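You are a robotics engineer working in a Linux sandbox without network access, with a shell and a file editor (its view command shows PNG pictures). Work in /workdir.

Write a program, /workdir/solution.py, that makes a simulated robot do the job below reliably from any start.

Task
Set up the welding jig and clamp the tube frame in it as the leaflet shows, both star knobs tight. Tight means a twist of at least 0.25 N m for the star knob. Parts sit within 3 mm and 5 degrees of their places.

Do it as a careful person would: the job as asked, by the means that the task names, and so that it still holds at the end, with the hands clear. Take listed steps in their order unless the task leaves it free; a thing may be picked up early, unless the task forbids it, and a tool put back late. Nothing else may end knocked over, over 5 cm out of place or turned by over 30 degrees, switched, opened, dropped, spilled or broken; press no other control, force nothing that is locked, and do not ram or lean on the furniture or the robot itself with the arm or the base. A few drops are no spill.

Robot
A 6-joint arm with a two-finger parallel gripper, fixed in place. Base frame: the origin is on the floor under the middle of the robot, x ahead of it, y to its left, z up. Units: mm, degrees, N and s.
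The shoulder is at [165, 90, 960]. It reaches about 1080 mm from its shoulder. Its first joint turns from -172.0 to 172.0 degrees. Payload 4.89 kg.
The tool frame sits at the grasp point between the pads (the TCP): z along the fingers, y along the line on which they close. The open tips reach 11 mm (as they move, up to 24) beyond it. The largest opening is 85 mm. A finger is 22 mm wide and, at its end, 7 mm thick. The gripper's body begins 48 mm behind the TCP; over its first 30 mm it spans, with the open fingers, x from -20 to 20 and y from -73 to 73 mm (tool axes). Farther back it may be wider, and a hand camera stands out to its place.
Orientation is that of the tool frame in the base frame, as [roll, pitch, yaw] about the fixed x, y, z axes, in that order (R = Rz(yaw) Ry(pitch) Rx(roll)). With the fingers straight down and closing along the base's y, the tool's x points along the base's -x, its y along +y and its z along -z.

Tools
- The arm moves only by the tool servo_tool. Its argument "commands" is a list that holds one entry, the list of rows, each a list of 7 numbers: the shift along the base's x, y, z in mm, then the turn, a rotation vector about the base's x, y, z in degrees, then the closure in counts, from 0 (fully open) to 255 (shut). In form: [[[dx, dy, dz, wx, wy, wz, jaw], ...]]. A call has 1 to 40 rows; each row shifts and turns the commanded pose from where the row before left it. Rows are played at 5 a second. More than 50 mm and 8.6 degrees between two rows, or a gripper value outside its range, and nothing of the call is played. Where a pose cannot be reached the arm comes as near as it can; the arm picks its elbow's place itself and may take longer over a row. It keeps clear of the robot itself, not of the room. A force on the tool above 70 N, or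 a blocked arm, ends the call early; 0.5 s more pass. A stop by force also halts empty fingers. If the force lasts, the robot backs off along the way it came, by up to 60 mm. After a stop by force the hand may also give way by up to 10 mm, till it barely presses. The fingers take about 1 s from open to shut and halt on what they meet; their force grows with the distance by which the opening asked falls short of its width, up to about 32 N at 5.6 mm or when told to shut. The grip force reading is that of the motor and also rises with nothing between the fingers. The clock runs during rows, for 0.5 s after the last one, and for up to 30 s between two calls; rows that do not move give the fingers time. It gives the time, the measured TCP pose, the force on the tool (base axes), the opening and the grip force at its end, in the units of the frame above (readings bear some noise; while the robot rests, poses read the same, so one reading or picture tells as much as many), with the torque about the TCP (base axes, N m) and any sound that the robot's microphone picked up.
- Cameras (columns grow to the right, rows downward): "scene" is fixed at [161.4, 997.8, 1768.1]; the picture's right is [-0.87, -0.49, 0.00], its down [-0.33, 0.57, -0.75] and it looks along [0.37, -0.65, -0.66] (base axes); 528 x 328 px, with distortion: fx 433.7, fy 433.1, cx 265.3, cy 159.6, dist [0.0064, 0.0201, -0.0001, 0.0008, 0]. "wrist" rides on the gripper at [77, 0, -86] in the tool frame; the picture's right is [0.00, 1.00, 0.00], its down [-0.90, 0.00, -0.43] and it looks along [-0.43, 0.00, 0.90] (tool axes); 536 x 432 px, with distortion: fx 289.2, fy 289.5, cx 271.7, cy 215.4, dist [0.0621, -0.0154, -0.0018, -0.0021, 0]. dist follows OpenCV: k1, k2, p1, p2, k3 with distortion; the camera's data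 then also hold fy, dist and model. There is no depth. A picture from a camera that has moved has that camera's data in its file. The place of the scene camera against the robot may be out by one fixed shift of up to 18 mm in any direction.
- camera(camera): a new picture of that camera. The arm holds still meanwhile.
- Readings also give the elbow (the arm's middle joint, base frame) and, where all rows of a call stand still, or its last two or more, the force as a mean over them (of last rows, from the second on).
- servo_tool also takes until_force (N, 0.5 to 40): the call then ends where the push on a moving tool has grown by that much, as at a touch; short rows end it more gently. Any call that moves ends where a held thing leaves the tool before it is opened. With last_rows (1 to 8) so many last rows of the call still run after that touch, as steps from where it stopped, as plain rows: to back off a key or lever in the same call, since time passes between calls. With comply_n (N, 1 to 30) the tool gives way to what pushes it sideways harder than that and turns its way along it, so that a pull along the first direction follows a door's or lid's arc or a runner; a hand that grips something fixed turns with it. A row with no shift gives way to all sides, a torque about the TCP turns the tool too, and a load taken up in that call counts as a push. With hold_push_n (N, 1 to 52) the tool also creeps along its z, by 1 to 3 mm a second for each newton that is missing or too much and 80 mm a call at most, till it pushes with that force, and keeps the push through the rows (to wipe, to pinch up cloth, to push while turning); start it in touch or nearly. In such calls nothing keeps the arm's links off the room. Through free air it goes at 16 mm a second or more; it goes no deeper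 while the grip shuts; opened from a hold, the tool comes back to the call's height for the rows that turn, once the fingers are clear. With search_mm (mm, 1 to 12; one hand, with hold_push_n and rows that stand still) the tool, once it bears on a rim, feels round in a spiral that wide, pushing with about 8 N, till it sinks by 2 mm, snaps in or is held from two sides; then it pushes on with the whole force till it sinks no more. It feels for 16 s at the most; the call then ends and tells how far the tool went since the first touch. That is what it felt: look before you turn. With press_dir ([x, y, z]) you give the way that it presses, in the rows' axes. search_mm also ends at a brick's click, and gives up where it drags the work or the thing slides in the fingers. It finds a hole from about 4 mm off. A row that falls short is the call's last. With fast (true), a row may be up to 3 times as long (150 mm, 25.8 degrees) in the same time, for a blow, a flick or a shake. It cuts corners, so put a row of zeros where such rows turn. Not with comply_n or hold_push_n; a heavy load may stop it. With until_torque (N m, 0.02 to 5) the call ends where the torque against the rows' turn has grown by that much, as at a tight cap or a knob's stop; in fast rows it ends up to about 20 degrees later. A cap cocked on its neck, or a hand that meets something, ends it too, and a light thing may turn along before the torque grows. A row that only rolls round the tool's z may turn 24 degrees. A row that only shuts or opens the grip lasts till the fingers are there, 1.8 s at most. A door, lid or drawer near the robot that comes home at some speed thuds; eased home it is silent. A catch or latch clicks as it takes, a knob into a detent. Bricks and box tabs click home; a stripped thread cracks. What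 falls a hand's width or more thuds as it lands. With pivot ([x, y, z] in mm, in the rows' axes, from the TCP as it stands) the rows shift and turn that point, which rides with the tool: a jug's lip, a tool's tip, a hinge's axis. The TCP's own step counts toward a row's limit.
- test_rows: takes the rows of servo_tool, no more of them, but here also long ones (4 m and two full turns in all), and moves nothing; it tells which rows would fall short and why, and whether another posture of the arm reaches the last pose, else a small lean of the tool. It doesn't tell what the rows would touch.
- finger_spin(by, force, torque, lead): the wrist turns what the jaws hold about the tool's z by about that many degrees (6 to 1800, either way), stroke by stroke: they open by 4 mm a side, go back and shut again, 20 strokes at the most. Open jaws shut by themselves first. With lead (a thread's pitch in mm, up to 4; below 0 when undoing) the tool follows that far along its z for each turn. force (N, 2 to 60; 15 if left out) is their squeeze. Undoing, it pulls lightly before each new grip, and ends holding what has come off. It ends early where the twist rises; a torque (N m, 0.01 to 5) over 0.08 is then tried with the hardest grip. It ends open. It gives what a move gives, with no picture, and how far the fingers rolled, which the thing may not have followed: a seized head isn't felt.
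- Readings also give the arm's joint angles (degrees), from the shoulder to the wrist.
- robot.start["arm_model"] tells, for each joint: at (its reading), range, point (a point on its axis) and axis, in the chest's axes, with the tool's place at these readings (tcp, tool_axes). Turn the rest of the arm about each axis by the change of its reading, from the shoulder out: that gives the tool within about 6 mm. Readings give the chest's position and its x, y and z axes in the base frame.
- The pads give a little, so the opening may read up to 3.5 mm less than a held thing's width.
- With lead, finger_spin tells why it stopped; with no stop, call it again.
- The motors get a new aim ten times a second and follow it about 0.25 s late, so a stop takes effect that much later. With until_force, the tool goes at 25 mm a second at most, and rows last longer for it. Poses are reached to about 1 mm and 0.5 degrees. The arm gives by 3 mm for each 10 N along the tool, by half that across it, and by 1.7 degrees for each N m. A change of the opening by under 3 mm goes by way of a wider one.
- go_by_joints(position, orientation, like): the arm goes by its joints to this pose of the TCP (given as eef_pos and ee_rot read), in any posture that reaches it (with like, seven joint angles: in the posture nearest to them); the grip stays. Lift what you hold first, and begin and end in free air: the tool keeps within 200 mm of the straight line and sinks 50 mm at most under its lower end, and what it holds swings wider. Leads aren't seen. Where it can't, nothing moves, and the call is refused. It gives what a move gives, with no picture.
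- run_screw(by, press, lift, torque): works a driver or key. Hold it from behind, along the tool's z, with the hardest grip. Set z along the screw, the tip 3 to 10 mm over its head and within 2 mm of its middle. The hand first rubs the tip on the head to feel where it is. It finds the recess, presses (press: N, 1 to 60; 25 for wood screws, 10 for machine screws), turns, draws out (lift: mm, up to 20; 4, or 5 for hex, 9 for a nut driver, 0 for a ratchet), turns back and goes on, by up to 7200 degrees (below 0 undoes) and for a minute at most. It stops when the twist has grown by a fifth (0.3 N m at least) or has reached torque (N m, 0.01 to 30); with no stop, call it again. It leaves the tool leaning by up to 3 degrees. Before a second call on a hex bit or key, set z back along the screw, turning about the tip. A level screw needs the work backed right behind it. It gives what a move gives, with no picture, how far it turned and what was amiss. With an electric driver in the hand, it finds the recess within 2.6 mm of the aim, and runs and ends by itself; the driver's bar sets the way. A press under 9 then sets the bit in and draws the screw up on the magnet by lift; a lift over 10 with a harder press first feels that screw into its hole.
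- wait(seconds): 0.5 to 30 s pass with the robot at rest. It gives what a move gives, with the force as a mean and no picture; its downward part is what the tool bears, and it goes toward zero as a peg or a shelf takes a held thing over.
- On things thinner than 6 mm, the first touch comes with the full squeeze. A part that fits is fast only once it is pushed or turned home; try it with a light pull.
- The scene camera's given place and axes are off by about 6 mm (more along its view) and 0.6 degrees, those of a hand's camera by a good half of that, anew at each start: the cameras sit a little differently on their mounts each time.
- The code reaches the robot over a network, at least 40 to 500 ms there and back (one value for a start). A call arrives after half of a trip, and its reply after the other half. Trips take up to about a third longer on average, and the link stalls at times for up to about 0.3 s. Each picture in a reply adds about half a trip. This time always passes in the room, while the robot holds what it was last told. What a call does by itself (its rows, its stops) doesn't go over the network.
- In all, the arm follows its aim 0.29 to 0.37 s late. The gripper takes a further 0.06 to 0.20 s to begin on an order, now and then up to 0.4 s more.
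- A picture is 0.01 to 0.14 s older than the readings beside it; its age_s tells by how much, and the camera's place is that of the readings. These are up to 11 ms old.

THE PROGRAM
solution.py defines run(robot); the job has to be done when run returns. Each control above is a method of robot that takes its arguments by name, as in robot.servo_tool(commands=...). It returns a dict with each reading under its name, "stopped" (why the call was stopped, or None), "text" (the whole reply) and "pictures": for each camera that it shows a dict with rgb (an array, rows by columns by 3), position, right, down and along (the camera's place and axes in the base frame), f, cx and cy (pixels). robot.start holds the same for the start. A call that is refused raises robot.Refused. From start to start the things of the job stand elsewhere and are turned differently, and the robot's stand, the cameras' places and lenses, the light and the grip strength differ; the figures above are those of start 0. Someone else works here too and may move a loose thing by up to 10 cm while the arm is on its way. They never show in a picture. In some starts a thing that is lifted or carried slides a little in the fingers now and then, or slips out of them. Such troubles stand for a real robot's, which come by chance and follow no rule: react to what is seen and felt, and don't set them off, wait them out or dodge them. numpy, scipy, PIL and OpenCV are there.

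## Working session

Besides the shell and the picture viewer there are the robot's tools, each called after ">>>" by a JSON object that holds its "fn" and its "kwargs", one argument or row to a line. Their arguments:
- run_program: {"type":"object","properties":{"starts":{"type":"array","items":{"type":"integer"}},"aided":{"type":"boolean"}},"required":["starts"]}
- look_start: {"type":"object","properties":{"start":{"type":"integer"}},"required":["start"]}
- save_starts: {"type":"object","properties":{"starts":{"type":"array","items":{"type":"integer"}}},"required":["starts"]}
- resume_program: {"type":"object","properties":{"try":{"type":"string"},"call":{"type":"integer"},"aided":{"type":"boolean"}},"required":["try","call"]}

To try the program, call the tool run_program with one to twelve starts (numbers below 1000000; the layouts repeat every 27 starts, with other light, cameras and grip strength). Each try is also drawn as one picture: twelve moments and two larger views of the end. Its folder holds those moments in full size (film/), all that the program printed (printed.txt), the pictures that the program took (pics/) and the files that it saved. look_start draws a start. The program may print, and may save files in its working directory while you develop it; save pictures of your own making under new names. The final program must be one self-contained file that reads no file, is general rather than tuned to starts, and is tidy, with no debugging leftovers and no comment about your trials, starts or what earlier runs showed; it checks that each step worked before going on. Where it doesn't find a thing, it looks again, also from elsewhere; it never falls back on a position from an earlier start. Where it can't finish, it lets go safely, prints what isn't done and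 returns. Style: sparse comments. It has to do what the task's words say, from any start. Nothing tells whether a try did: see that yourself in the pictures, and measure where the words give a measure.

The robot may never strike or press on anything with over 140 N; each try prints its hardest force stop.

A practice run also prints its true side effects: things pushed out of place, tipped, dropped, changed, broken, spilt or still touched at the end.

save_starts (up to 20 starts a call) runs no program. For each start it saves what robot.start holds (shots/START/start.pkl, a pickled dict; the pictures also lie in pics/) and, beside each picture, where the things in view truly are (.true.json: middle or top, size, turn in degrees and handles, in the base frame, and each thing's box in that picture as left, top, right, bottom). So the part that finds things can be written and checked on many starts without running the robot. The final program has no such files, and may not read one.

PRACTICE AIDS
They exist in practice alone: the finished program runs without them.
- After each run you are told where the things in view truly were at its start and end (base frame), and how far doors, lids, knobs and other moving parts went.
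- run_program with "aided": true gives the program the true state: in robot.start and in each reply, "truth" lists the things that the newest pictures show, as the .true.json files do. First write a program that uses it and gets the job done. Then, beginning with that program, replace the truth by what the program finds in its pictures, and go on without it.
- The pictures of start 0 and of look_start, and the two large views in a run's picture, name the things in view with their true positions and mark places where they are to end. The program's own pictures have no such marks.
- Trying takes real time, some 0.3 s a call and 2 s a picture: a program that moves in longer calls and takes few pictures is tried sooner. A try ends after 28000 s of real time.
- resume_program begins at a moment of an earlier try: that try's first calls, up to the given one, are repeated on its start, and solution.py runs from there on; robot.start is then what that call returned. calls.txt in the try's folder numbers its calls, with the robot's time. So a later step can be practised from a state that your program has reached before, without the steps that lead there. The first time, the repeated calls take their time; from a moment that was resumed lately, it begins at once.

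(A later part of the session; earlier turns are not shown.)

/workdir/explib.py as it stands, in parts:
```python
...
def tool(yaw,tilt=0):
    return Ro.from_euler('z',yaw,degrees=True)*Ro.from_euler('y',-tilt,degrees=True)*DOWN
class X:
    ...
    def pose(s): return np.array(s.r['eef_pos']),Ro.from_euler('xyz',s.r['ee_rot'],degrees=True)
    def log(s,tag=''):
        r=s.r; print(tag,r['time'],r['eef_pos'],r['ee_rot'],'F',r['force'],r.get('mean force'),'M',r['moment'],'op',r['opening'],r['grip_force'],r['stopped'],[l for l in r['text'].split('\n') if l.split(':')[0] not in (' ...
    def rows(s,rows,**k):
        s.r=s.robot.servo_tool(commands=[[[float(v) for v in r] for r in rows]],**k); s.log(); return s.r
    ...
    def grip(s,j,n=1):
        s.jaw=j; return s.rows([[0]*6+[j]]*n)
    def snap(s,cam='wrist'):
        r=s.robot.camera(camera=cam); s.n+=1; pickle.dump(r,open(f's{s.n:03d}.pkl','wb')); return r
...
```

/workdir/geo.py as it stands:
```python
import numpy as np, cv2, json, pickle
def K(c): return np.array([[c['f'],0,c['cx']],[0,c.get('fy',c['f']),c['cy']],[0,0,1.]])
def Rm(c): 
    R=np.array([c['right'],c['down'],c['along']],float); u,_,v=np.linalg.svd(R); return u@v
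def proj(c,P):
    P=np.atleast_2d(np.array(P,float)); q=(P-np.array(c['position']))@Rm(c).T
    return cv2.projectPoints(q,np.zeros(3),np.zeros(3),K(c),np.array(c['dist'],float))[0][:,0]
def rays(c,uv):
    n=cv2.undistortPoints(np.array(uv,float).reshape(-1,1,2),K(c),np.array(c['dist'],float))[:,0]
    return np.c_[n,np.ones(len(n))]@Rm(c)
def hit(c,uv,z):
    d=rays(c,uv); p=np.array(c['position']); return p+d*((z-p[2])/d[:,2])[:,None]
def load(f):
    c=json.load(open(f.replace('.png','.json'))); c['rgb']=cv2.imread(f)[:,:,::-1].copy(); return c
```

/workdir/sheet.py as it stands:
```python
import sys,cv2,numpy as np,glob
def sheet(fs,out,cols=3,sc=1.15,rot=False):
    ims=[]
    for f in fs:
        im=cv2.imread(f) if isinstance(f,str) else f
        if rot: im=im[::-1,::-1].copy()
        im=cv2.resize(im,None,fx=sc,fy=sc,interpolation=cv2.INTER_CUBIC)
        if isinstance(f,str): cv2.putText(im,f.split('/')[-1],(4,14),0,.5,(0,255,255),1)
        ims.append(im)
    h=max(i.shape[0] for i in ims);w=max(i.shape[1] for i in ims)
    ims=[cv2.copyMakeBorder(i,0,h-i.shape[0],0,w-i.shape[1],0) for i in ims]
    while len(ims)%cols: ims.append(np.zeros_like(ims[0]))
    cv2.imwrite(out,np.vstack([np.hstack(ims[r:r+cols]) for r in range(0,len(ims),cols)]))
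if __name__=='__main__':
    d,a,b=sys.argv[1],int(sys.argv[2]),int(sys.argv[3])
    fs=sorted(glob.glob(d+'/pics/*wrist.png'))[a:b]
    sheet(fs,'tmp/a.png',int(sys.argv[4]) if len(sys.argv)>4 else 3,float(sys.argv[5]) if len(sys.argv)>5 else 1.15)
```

View /workdir/tmp/a.png

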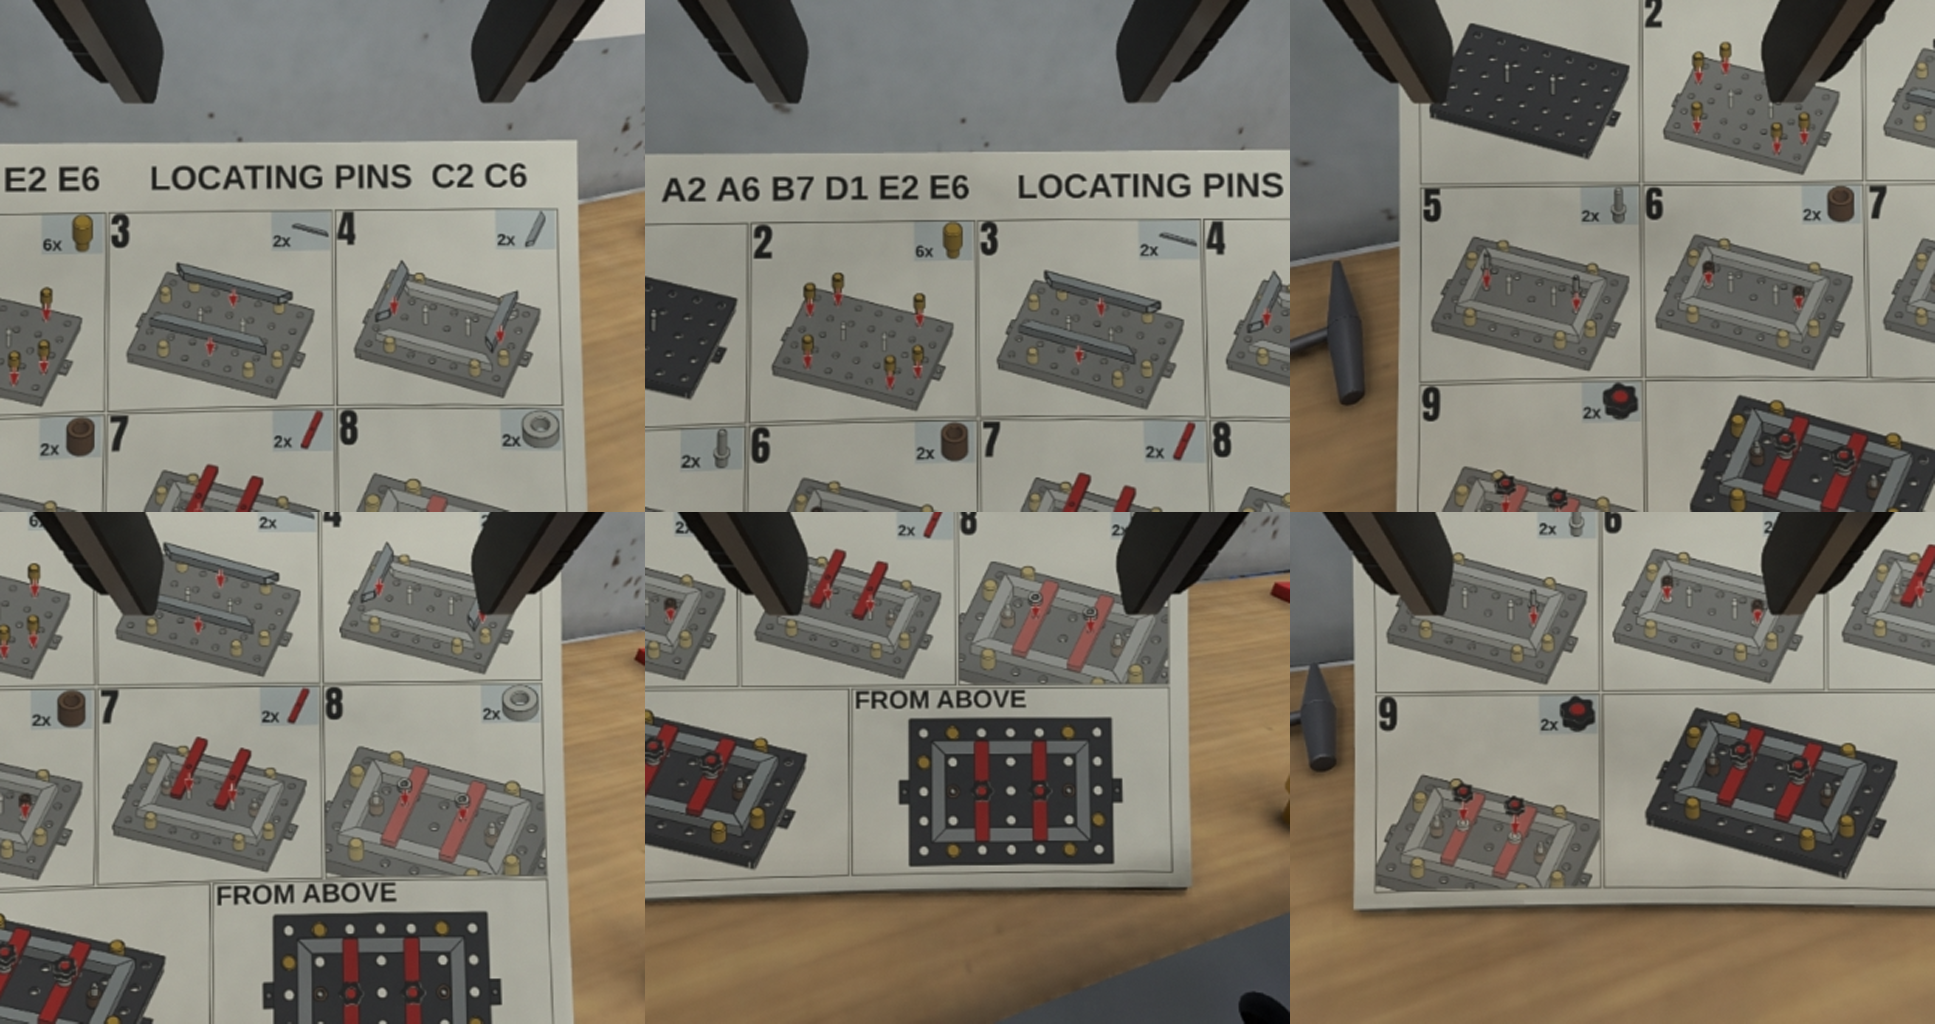

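View /workdir/tmp/b.png

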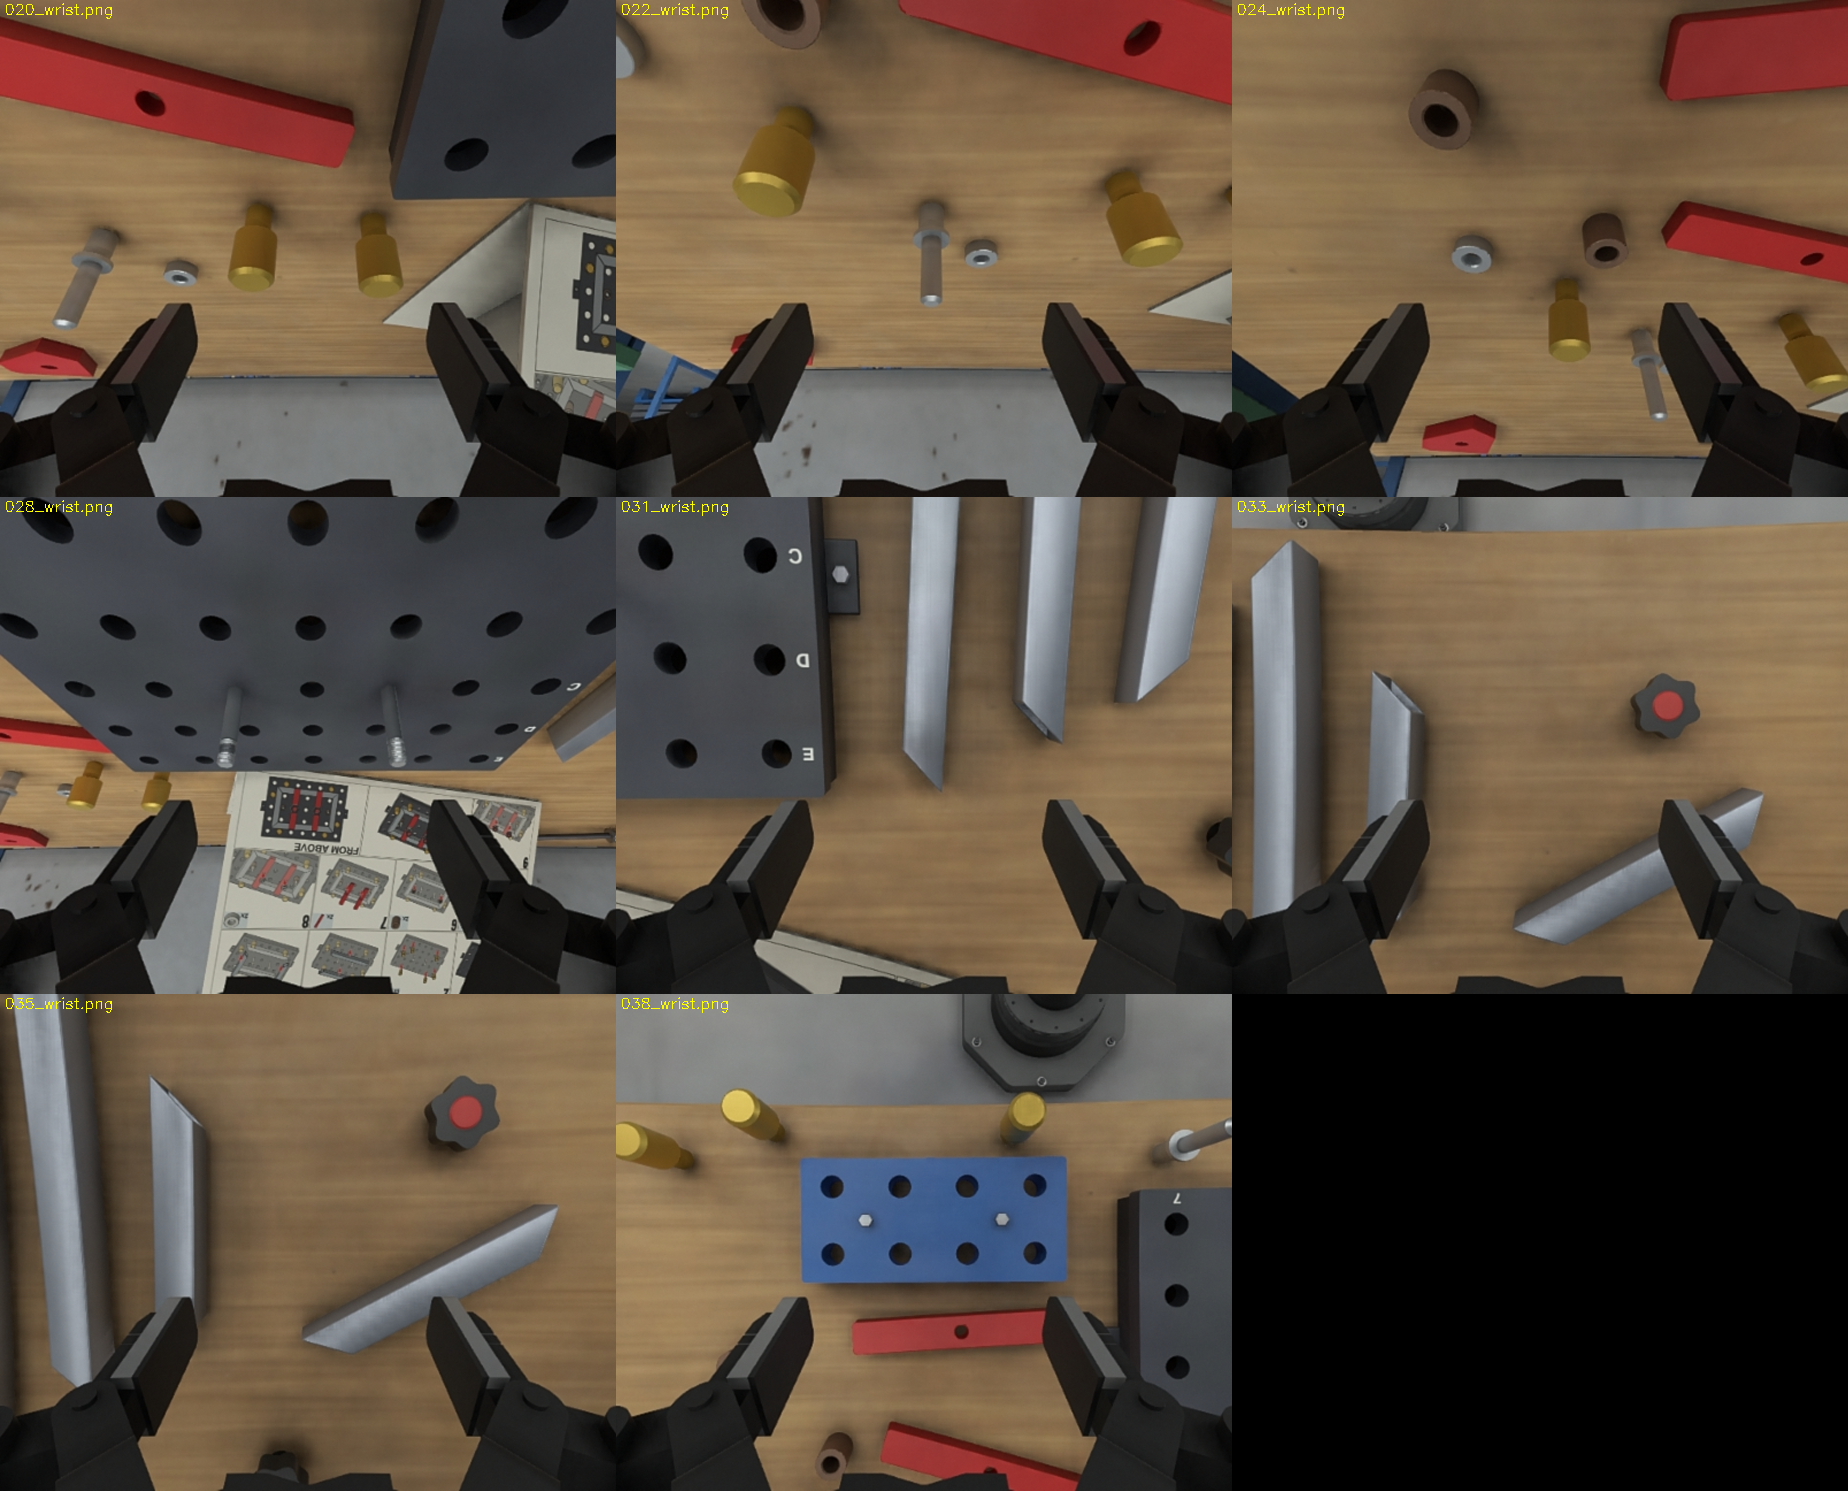

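```bash
cd /workdir
cat explib.py > solution.py; cat >> solution.py <<'E'
def run(robot):
    x=X(robot)
    cp,cR=x.pose()
    def cmd(p,R,rest=0,step=45):
        nonlocal cp,cR
        d=np.array(p)-cp; w=(R*cR.inv()).as_rotvec(degrees=True)
        n=int(max(np.linalg.norm(d)/step,np.linalg.norm(w)/8))+1
        print('->',np.round(p,1),np.round(R.as_euler('xyz',degrees=True),1))
        x.rows([list(d/n)+list(w/n)+[0]]*n+[[0]*7]*rest); cp,cR=np.array(p,float),R
    def w(s=.5):
        x.r=robot.wait(seconds=s); x.log('   wait')
    cmd([750,0,950],tool(0)); w(); w(); w(); x.snap()
    cmd([750.5,0,950],tool(0)); w()
    cmd([751,0,950],tool(0)); w()
    cmd([750.5,0,950],tool(0)); w()
    cmd([750,0,950],tool(0)); w()
    cmd([750,0.5,949],tool(0)); w()
    cmd([750,1,948],tool(0)); w()
    for p,y,t in [([750,0,890],0,0),([750,0,900],90,0),([750,0,900],160,0),([750,0,920],45,15),([750,0,900],-90,0),([750,0,900],-160,0),([760,50,930],-45,-20),([700,-50,900],0,20),([760,0,1000],0,-20)]:
        if y in(45,-90,-45): cmd([750,0,920],tool(y/2))
        cmd(p,tool(y,t),2); w(); x.snap()
    for j in (60,100,140,180,220,255,200,150,100,0):
        x.grip(j); x.snap() if j in (100,140,180,255) else None
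E
```

```text
(no output)
```

>>> {"fn": "run_program", "kwargs": {
  "starts": [0]
}}

```text
start 0: the program ran to its end; ended at 80 s after 62 calls; force stops 0; side effects: none; picture: runs/006_start0/film.png
truly, at the start (base frame, mm): stop pin middle [918.0, -245.0, 766.0], turned -56.0 degrees; stop pin middle [576.0, -258.0, 766.0], turned 142.0 degrees; stop pin middle [595.0, -517.0, 766.0], turned -72.0 degrees; stop pin middle [926.0, -174.0, 766.0], turned 36.0 degrees; stop pin middle [878.0, -415.0, 766.0], turned 169.0 degrees; stop pin middle [573.0, -445.0, 766.0], turned -100.0 degrees; long frame tube middle [738.0, 236.0, 752.0], turned -3.0 degrees; short frame tube middle [736.0, 364.0, 752.0], turned 178.0 degrees; locating pin middle [593.0, -140.0, 773.0], turned 41.0 degrees; hinge barrel middle [825.0, -397.0, 751.0], turned 34.0 degrees; bridge clamp middle [732.0, -299.0, 746.0], turned 3.0 degrees; thick washer middle [843.0, -474.0, 745.0], turned 114.0 degrees; long frame tube middle [709.0, 299.0, 752.0], turned 0.0 degrees; short frame tube middle [777.0, 523.0, 752.0], turned 119.0 degrees; locating pin middle [942.0, -352.0, 773.0], turned 96.0 degrees; hinge barrel middle [752.0, -469.0, 751.0], turned -152.0 degrees
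truly, at the end (base frame, mm): stop pin middle [918.0, -245.0, 766.0], turned -56.0 degrees; stop pin middle [576.0, -258.0, 766.0], turned 142.0 degrees; stop pin middle [595.0, -517.0, 766.0], turned -72.0 degrees; stop pin middle [926.0, -174.0, 766.0], turned 36.0 degrees; stop pin middle [878.0, -415.0, 766.0], turned 169.0 degrees; stop pin middle [573.0, -445.0, 766.0], turned -100.0 degrees; long frame tube middle [738.0, 236.0, 752.0], turned -3.0 degrees; short frame tube middle [736.0, 364.0, 752.0], turned 178.0 degrees; locating pin middle [593.0, -140.0, 773.0], turned 41.0 degrees; hinge barrel middle [825.0, -397.0, 751.0], turned 34.0 degrees; bridge clamp middle [732.0, -299.0, 746.0], turned 3.0 degrees; thick washer middle [843.0, -474.0, 745.0], turned 114.0 degrees; long frame tube middle [709.0, 299.0, 752.0], turned 0.0 degrees; short frame tube middle [777.0, 523.0, 752.0], turned 119.0 degrees; hinge barrel middle [752.0, -469.0, 751.0], turned -152.0 degrees; bridge clamp middle [840.0, -277.0, 746.0], turned -15.0 degrees
t 50.8 [749.4, -0.5, 899.3] [180.0, 0.1, 20.3] F [-0.7, -0.4, 0.0] [0.2, 0.16, -0.04] M [0.03, -0.02, 0.01] op 85.2 0.0 None []
-> [750   0 920] [180.    0.  157.5]
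 55.4 [750.0, 0.0, 919.0] [179.8, 0.1, 157.6] F [0.2, -0.3, 0.1] None M [-0.02, -0.01, 0.01] op 85.2 0.0 None []
-> [760  50 930] [180. -20. 135.]
 57.3 [761.1, 51.8, 931.2] [179.8, -20.0, 135.1] F [0.8, -0.2, 0.8] [-0.49, 0.32, 0.23] M [0.0, 0.01, -0.02] op 85.2 0.0 None []
   wait 58.5 [761.1, 51.7, 931.2] [179.8, -20.0, 135.1] F [-0.7, 0.4, -0.3] [-0.01, -0.32, -0.12] M [0.0, 0.01, -0.03] op 85.2 0.1 None []
-> [700 -50 900] [180.  20. 180.]
 61.4 [700.1, -50.1, 898.8] [179.8, 19.8, -179.8] F [-0.6, -0.1, 0.2] [-0.27, -0.31, 0.55] M [0.01, 0.0, 0.0] op 85.2 0.1 None []
   wait 62.5 [700.1, -50.0, 898.7] [179.8, 19.7, -179.9] F [-0.2, 0.2, 1.2] [-0.2, 0.02, -0.03] M [0.02, 0.01, -0.02] op 85.2 0.1 None []
-> [ 760    0 1000] [180. -20. 180.]
 65.0 [759.1, -0.4, 999.0] [179.7, -19.8, -179.8] F [0.4, 0.1, -0.3] [-0.55, 0.27, 1.2] M [-0.02, 0.0, 0.01] op 85.2 0.0 None []
   wait 66.2 [759.2, -0.5, 998.8] [179.7, -19.8, -179.8] F [0.0, -0.9, -0.2] [0.16, -0.16, 0.33] M [0.04, 0.0, 0.01] op 85.2 0.1 None []
 67.7 [759.2, -0.4, 998.8] [-180.0, -20.2, -179.9] F [0.4, 0.3, 0.1] [0.11, -0.05, 0.05] M [-0.01, -0.02, 0.01] op 65.3 0.1 None []
 68.8 [759.2, -0.4, 998.8] [-180.0, -20.2, -179.9] F [0.3, -0.1, 0.5] [0.01, -0.14, -0.1] M [0.03, 0.0, 0.0] op 52.7 0.0 None []
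 70.3 [759.2, -0.4, 998.8] [-180.0, -20.2, -179.9] F [0.4, 0.2, 0.5] [-0.29, -0.12, -0.01] M [-0.01, -0.01, -0.02] op 38.3 0.1 None []
 71.9 [759.2, -0.4, 998.8] [-180.0, -20.2, -179.9] F [0.3, 0.5, 0.2] [0.02, 0.18, 0.03] M [0.0, -0.02, 0.0] op 24.7 0.0 None []
 73.2 [759.2, -0.4, 998.8] [-180.0, -20.2, -179.9] F [-0.5, -0.6, 0.0] [-0.17, -0.24, -0.08] M [0.01, 0.01, -0.01] op 10.9 0.1 None []
 74.5 [759.2, -0.4, 998.8] [-180.0, -20.2, -179.9] F [-0.5, 0.6, -0.2] [0.0, 0.09, -0.17] M [0.01, -0.01, -0.04] op 0.0 23.6 None []
 76.1 [759.2, -0.4, 998.8] [-180.0, -20.2, -179.9] F [0.0, 0.1, -0.1] [0.07, -0.21, 0.07] M [0.02, 0.0, -0.01] op 18.2 0.1 None []
 77.2 [759.2, -0.4, 998.8] [-180.0, -20.2, -179.9] F [0.5, -0.5, -0.1] [0.21, -0.1, -0.11] M [0.0, -0.02, 0.0] op 34.7 0.1 None []
 78.6 [759.2, -0.4, 998.8] [-180.0, -20.2, -179.9] F [-0.4, 0.7, -0.6] [0.0, 0.23, -0.06] M [0.02, 0.05, 0.02] op 52.0 0.0 None []
 80.1 [759.2, -0.4, 998.8] [-180.0, -20.2, -179.9] F [-0.7, 0.5, -0.3] [0.23, 0.07, 0.0] M [-0.04, 0.02, 0.0] op 84.9 0.0 None []
```

```bash
cd /workdir; cut -c1-130 runs/006_start0/printed.txt
```

```text
-> [750   0 950] [180.   0. 180.]
 3.6 [749.5, -2.0, 949.1] [-180.0, 0.0, 180.0] F [-0.4, 0.8, -0.5] None M [-0.01, 0.0, 0.01] op 85.2 0.0 None []
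   wait 4.7 [749.5, -2.0, 949.1] [-180.0, 0.0, 180.0] F [-0.2, 0.1, -0.3] [-0.03, -0.15, -0.09] M [-0.02, -0.01, -0.01] op 85.2 0.
   wait 5.8 [749.5, -2.0, 949.1] [-180.0, 0.0, 180.0] F [-1.0, 0.3, 0.0] [-0.08, -0.14, 0.02] M [-0.02, -0.01, 0.01] op 85.2 0.1 N
   wait 7.0 [749.4, -2.0, 949.1] [-180.0, 0.0, 180.0] F [0.6, -0.4, 0.0] [0.21, 0.13, 0.04] M [0.04, 0.0, 0.01] op 85.2 0.1 None [
-> [750.5   0.  950. ] [180.   0. 180.]
 8.1 [750.3, -1.5, 948.0] [-180.0, 0.0, 180.0] F [1.3, -0.7, -0.2] None M [0.01, -0.03, -0.02] op 85.2 0.0 None []
   wait 9.2 [750.2, -1.5, 948.1] [-180.0, 0.0, 180.0] F [0.9, -0.5, 0.5] [-0.07, -0.04, 0.44] M [-0.01, -0.02, -0.01] op 85.2 0.0 
-> [751   0 950] [180.   0. 180.]
 11.0 [751.1, -1.2, 948.0] [-180.0, 0.0, 180.0] F [0.3, 0.2, -0.1] None M [0.0, 0.05, -0.02] op 85.2 0.0 None []
   wait 12.1 [751.1, -1.3, 948.1] [-180.0, 0.0, 180.0] F [0.3, -0.1, 0.5] [-0.15, 0.0, -0.01] M [0.02, 0.0, -0.03] op 85.2 0.0 Non
-> [750.5   0.  950. ] [180.   0. 180.]
 13.1 [750.7, 0.1, 948.1] [-180.0, 0.0, 180.0] F [0.3, 0.4, 0.2] None M [-0.02, -0.04, 0.0] op 85.2 0.0 None []
   wait 14.2 [750.7, -0.0, 948.1] [-180.0, 0.0, 180.0] F [0.8, -0.2, 0.5] [-0.19, -0.01, 0.34] M [0.01, 0.02, -0.02] op 85.2 0.1 N
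-> [750   0 950] [180.   0. 180.]
 15.2 [750.5, -0.2, 949.2] [-180.0, 0.0, 180.0] F [-0.4, -0.1, -0.6] None M [-0.06, -0.03, 0.01] op 85.2 0.0 None []
   wait 16.3 [750.5, -0.2, 949.1] [-180.0, 0.0, 180.0] F [-0.4, -0.4, 0.2] [-0.13, 0.01, 0.06] M [-0.03, -0.01, 0.01] op 85.2 0.0 
-> [7.50e+02 5.00e-01 9.49e+02] [180.   0. 180.]
 17.2 [750.5, -0.2, 949.1] [-180.0, 0.0, 180.0] F [-0.1, 0.0, 0.0] None M [0.0, 0.06, 0.01] op 85.2 0.2 None []
   wait 18.3 [750.5, -0.2, 949.1] [-180.0, 0.0, 180.0] F [-0.1, 0.1, 0.2] [0.38, 0.19, 0.19] M [-0.01, 0.01, 0.0] op 85.2 0.0 None
-> [750   1 948] [180.   0. 180.]
 19.3 [749.8, -0.7, 948.1] [-180.0, 0.0, 180.0] F [0.3, -0.7, -0.8] None M [-0.02, 0.01, -0.02] op 85.2 0.0 None []
   wait 20.4 [749.8, -0.6, 948.1] [-180.0, 0.0, 180.0] F [0.4, -0.1, 0.3] [-0.08, -0.02, -0.05] M [0.0, 0.0, 0.01] op 85.2 0.1 Non
-> [750   0 890] [180.   0. 180.]
 22.0 [748.8, -0.4, 891.2] [-180.0, 0.0, 180.0] F [-0.1, 0.5, -0.4] [0.53, -0.14, -0.27] M [0.0, 0.0, -0.05] op 85.2 0.1 None []
   wait 23.1 [748.8, -0.4, 891.3] [-180.0, 0.0, 180.0] F [1.1, 0.4, 0.3] [-0.15, 0.08, -0.08] M [-0.02, 0.0, 0.03] op 85.2 0.0 Non
-> [750   0 900] [-180.    0.  -90.]
 26.8 [750.3, -0.6, 898.6] [179.9, 0.1, -90.1] F [-0.2, 0.1, 0.0] [0.13, -0.35, 0.03] M [0.01, 0.02, -0.01] op 85.2 0.0 None []
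   wait 27.9 [750.3, -0.5, 898.6] [179.9, 0.1, -90.1] F [0.3, 0.0, 0.3] [-0.22, 0.16, 0.05] M [-0.01, 0.01, 0.01] op 85.2 0.1 None
-> [750   0 900] [-180.    0.  -20.]
 31.1 [750.0, -0.9, 898.5] [179.8, 0.1, -19.9] F [-0.2, -1.1, -1.0] [0.42, 0.03, -0.24] M [0.0, 0.04, 0.02] op 85.2 0.0 None []
   wait 32.2 [750.0, -0.8, 898.5] [179.8, 0.1, -20.0] F [-0.2, -0.2, -0.1] [0.03, -0.03, -0.27] M [-0.01, 0.02, 0.01] op 85.2 0.0 
-> [750   0 920] [-180.     0.  -157.5]
 36.7 [750.5, -0.2, 918.3] [-179.9, 0.1, -157.5] F [0.3, -0.5, 0.5] None M [0.01, -0.01, -0.04] op 85.2 0.1 None []
-> [750   0 920] [ 180.   15. -135.]
 38.6 [749.8, 0.1, 919.6] [-179.8, 15.0, -135.0] F [0.3, -0.4, -0.5] [0.08, 0.05, -0.13] M [-0.01, -0.01, -0.02] op 85.2 0.1 None 
   wait 39.8 [749.8, 0.0, 919.6] [-179.8, 15.0, -135.1] F [0.5, -0.2, -0.1] [0.07, 0.12, 0.13] M [0.02, -0.02, -0.02] op 85.2 0.1 
-> [750   0 920] [180.   0. 135.]
 43.1 [751.3, -0.4, 920.3] [-179.9, 0.1, 135.2] F [-0.1, -1.3, 0.5] None M [0.02, 0.0, 0.02] op 85.2 0.1 None []
-> [750   0 900] [180.   0.  90.]
 45.4 [750.8, -0.6, 899.1] [-179.8, 0.1, 90.0] F [0.9, 0.0, -1.3] [0.02, -0.2, -0.17] M [-0.01, -0.01, 0.01] op 85.2 0.0 None []
   wait 46.5 [750.8, -0.6, 899.2] [-179.8, 0.1, 90.0] F [-0.5, 0.3, -0.2] [-0.04, -0.16, 0.19] M [0.01, -0.01, -0.01] op 85.2 0.0 
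-> [750   0 900] [180.   0.  20.]
 49.7 [749.4, -0.5, 899.3] [180.0, 0.1, 20.3] F [0.0, 1.0, 0.1] [0.26, -0.05, -0.14] M [0.02, 0.03, -0.04] op 85.2 0.1 None []
   wait 50.8 [749.4, -0.5, 899.3] [180.0, 0.1, 20.3] F [-0.7, -0.4, 0.0] [0.2, 0.16, -0.04] M [0.03, -0.02, 0.01] op 85.2 0.0 None
-> [750   0 920] [180.    0.  157.5]
 55.4 [750.0, 0.0, 919.0] [179.8, 0.1, 157.6] F [0.2, -0.3, 0.1] None M [-0.02, -0.01, 0.01] op 85.2 0.0 None []
-> [760  50 930] [180. -20. 135.]
 57.3 [761.1, 51.8, 931.2] [179.8, -20.0, 135.1] F [0.8, -0.2, 0.8] [-0.49, 0.32, 0.23] M [0.0, 0.01, -0.02] op 85.2 0.0 None []
   wait 58.5 [761.1, 51.7, 931.2] [179.8, -20.0, 135.1] F [-0.7, 0.4, -0.3] [-0.01, -0.32, -0.12] M [0.0, 0.01, -0.03] op 85.2 0.1
-> [700 -50 900] [180.  20. 180.]
 61.4 [700.1, -50.1, 898.8] [179.8, 19.8, -179.8] F [-0.6, -0.1, 0.2] [-0.27, -0.31, 0.55] M [0.01, 0.0, 0.0] op 85.2 0.1 None []
   wait 62.5 [700.1, -50.0, 898.7] [179.8, 19.7, -179.9] F [-0.2, 0.2, 1.2] [-0.2, 0.02, -0.03] M [0.02, 0.01, -0.02] op 85.2 0.1 
-> [ 760    0 1000] [180. -20. 180.]
 65.0 [759.1, -0.4, 999.0] [179.7, -19.8, -179.8] F [0.4, 0.1, -0.3] [-0.55, 0.27, 1.2] M [-0.02, 0.0, 0.01] op 85.2 0.0 None []
   wait 66.2 [759.2, -0.5, 998.8] [179.7, -19.8, -179.8] F [0.0, -0.9, -0.2] [0.16, -0.16, 0.33] M [0.04, 0.0, 0.01] op 85.2 0.1 N
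 67.7 [759.2, -0.4, 998.8] [-180.0, -20.2, -179.9] F [0.4, 0.3, 0.1] [0.11, -0.05, 0.05] M [-0.01, -0.02, 0.01] op 65.3 0.1 None [
 68.8 [759.2, -0.4, 998.8] [-180.0, -20.2, -179.9] F [0.3, -0.1, 0.5] [0.01, -0.14, -0.1] M [0.03, 0.0, 0.0] op 52.7 0.0 None []
 70.3 [759.2, -0.4, 998.8] [-180.0, -20.2, -179.9] F [0.4, 0.2, 0.5] [-0.29, -0.12, -0.01] M [-0.01, -0.01, -0.02] op 38.3 0.1 Non
 71.9 [759.2, -0.4, 998.8] [-180.0, -20.2, -179.9] F [0.3, 0.5, 0.2] [0.02, 0.18, 0.03] M [0.0, -0.02, 0.0] op 24.7 0.0 None []
 73.2 [759.2, -0.4, 998.8] [-180.0, -20.2, -179.9] F [-0.5, -0.6, 0.0] [-0.17, -0.24, -0.08] M [0.01, 0.01, -0.01] op 10.9 0.1 Non
 74.5 [759.2, -0.4, 998.8] [-180.0, -20.2, -179.9] F [-0.5, 0.6, -0.2] [0.0, 0.09, -0.17] M [0.01, -0.01, -0.04] op 0.0 23.6 None 
 76.1 [759.2, -0.4, 998.8] [-180.0, -20.2, -179.9] F [0.0, 0.1, -0.1] [0.07, -0.21, 0.07] M [0.02, 0.0, -0.01] op 18.2 0.1 None []
 77.2 [759.2, -0.4, 998.8] [-180.0, -20.2, -179.9] F [0.5, -0.5, -0.1] [0.21, -0.1, -0.11] M [0.0, -0.02, 0.0] op 34.7 0.1 None []
 78.6 [759.2, -0.4, 998.8] [-180.0, -20.2, -179.9] F [-0.4, 0.7, -0.6] [0.0, 0.23, -0.06] M [0.02, 0.05, 0.02] op 52.0 0.0 None []
 80.1 [759.2, -0.4, 998.8] [-180.0, -20.2, -179.9] F [-0.7, 0.5, -0.3] [0.23, 0.07, 0.0] M [-0.04, 0.02, 0.0] op 84.9 0.0 None []
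```

```bash
cd /workdir; cat explib.py > solution.py; cat >> solution.py <<'E'
def run(robot):
    x=X(robot)
    cp,cR=x.pose()
    def cmd(p,R,rest=0,step=45,tag='',**k):
        nonlocal cp,cR
        d=np.array(p)-cp; w=(R*cR.inv()).as_rotvec(degrees=True)
        n=int(max(np.linalg.norm(d)/step,np.linalg.norm(w)/8))+1
        r=x.r=robot.servo_tool(commands=[[[float(v) for v in list(d/n)+list(w/n)+[0]]]*n+[[0]*7]*rest],**k); cp,cR=np.array(p,float),R
        print(tag,np.round(p,1).tolist(),'err',np.round(np.array(r['eef_pos'])-p,1).tolist(),r['joint angles'][:2],r['joint angles'][3:5],r['time'])
    T=tool(0)
    cmd([700,0,950],T)
    for i in range(3): cmd([700,0,950],T,tag='zero')
    for i in range(6): cmd([700+.02*(i+1),0,950],T,tag='tiny')
    for i in range(10): cmd([700,0.3*(i+1),950],T,tag='y.3')
    for i in range(6): cmd([700,3-0.5*(i+1),950],T,tag='y-.5')
    for i in range(6): cmd([700,0,950-3*(i+1)],T,tag='z3')
    for i in range(4): cmd([700,0,930-20*((i+1)%2)],T,step=3,tag='z20')
    for i in range(4): cmd([700,0,930-20*((i+1)%2)],T,step=5,tag='z20f',until_force=5)
E
```

```text
(no output)
```

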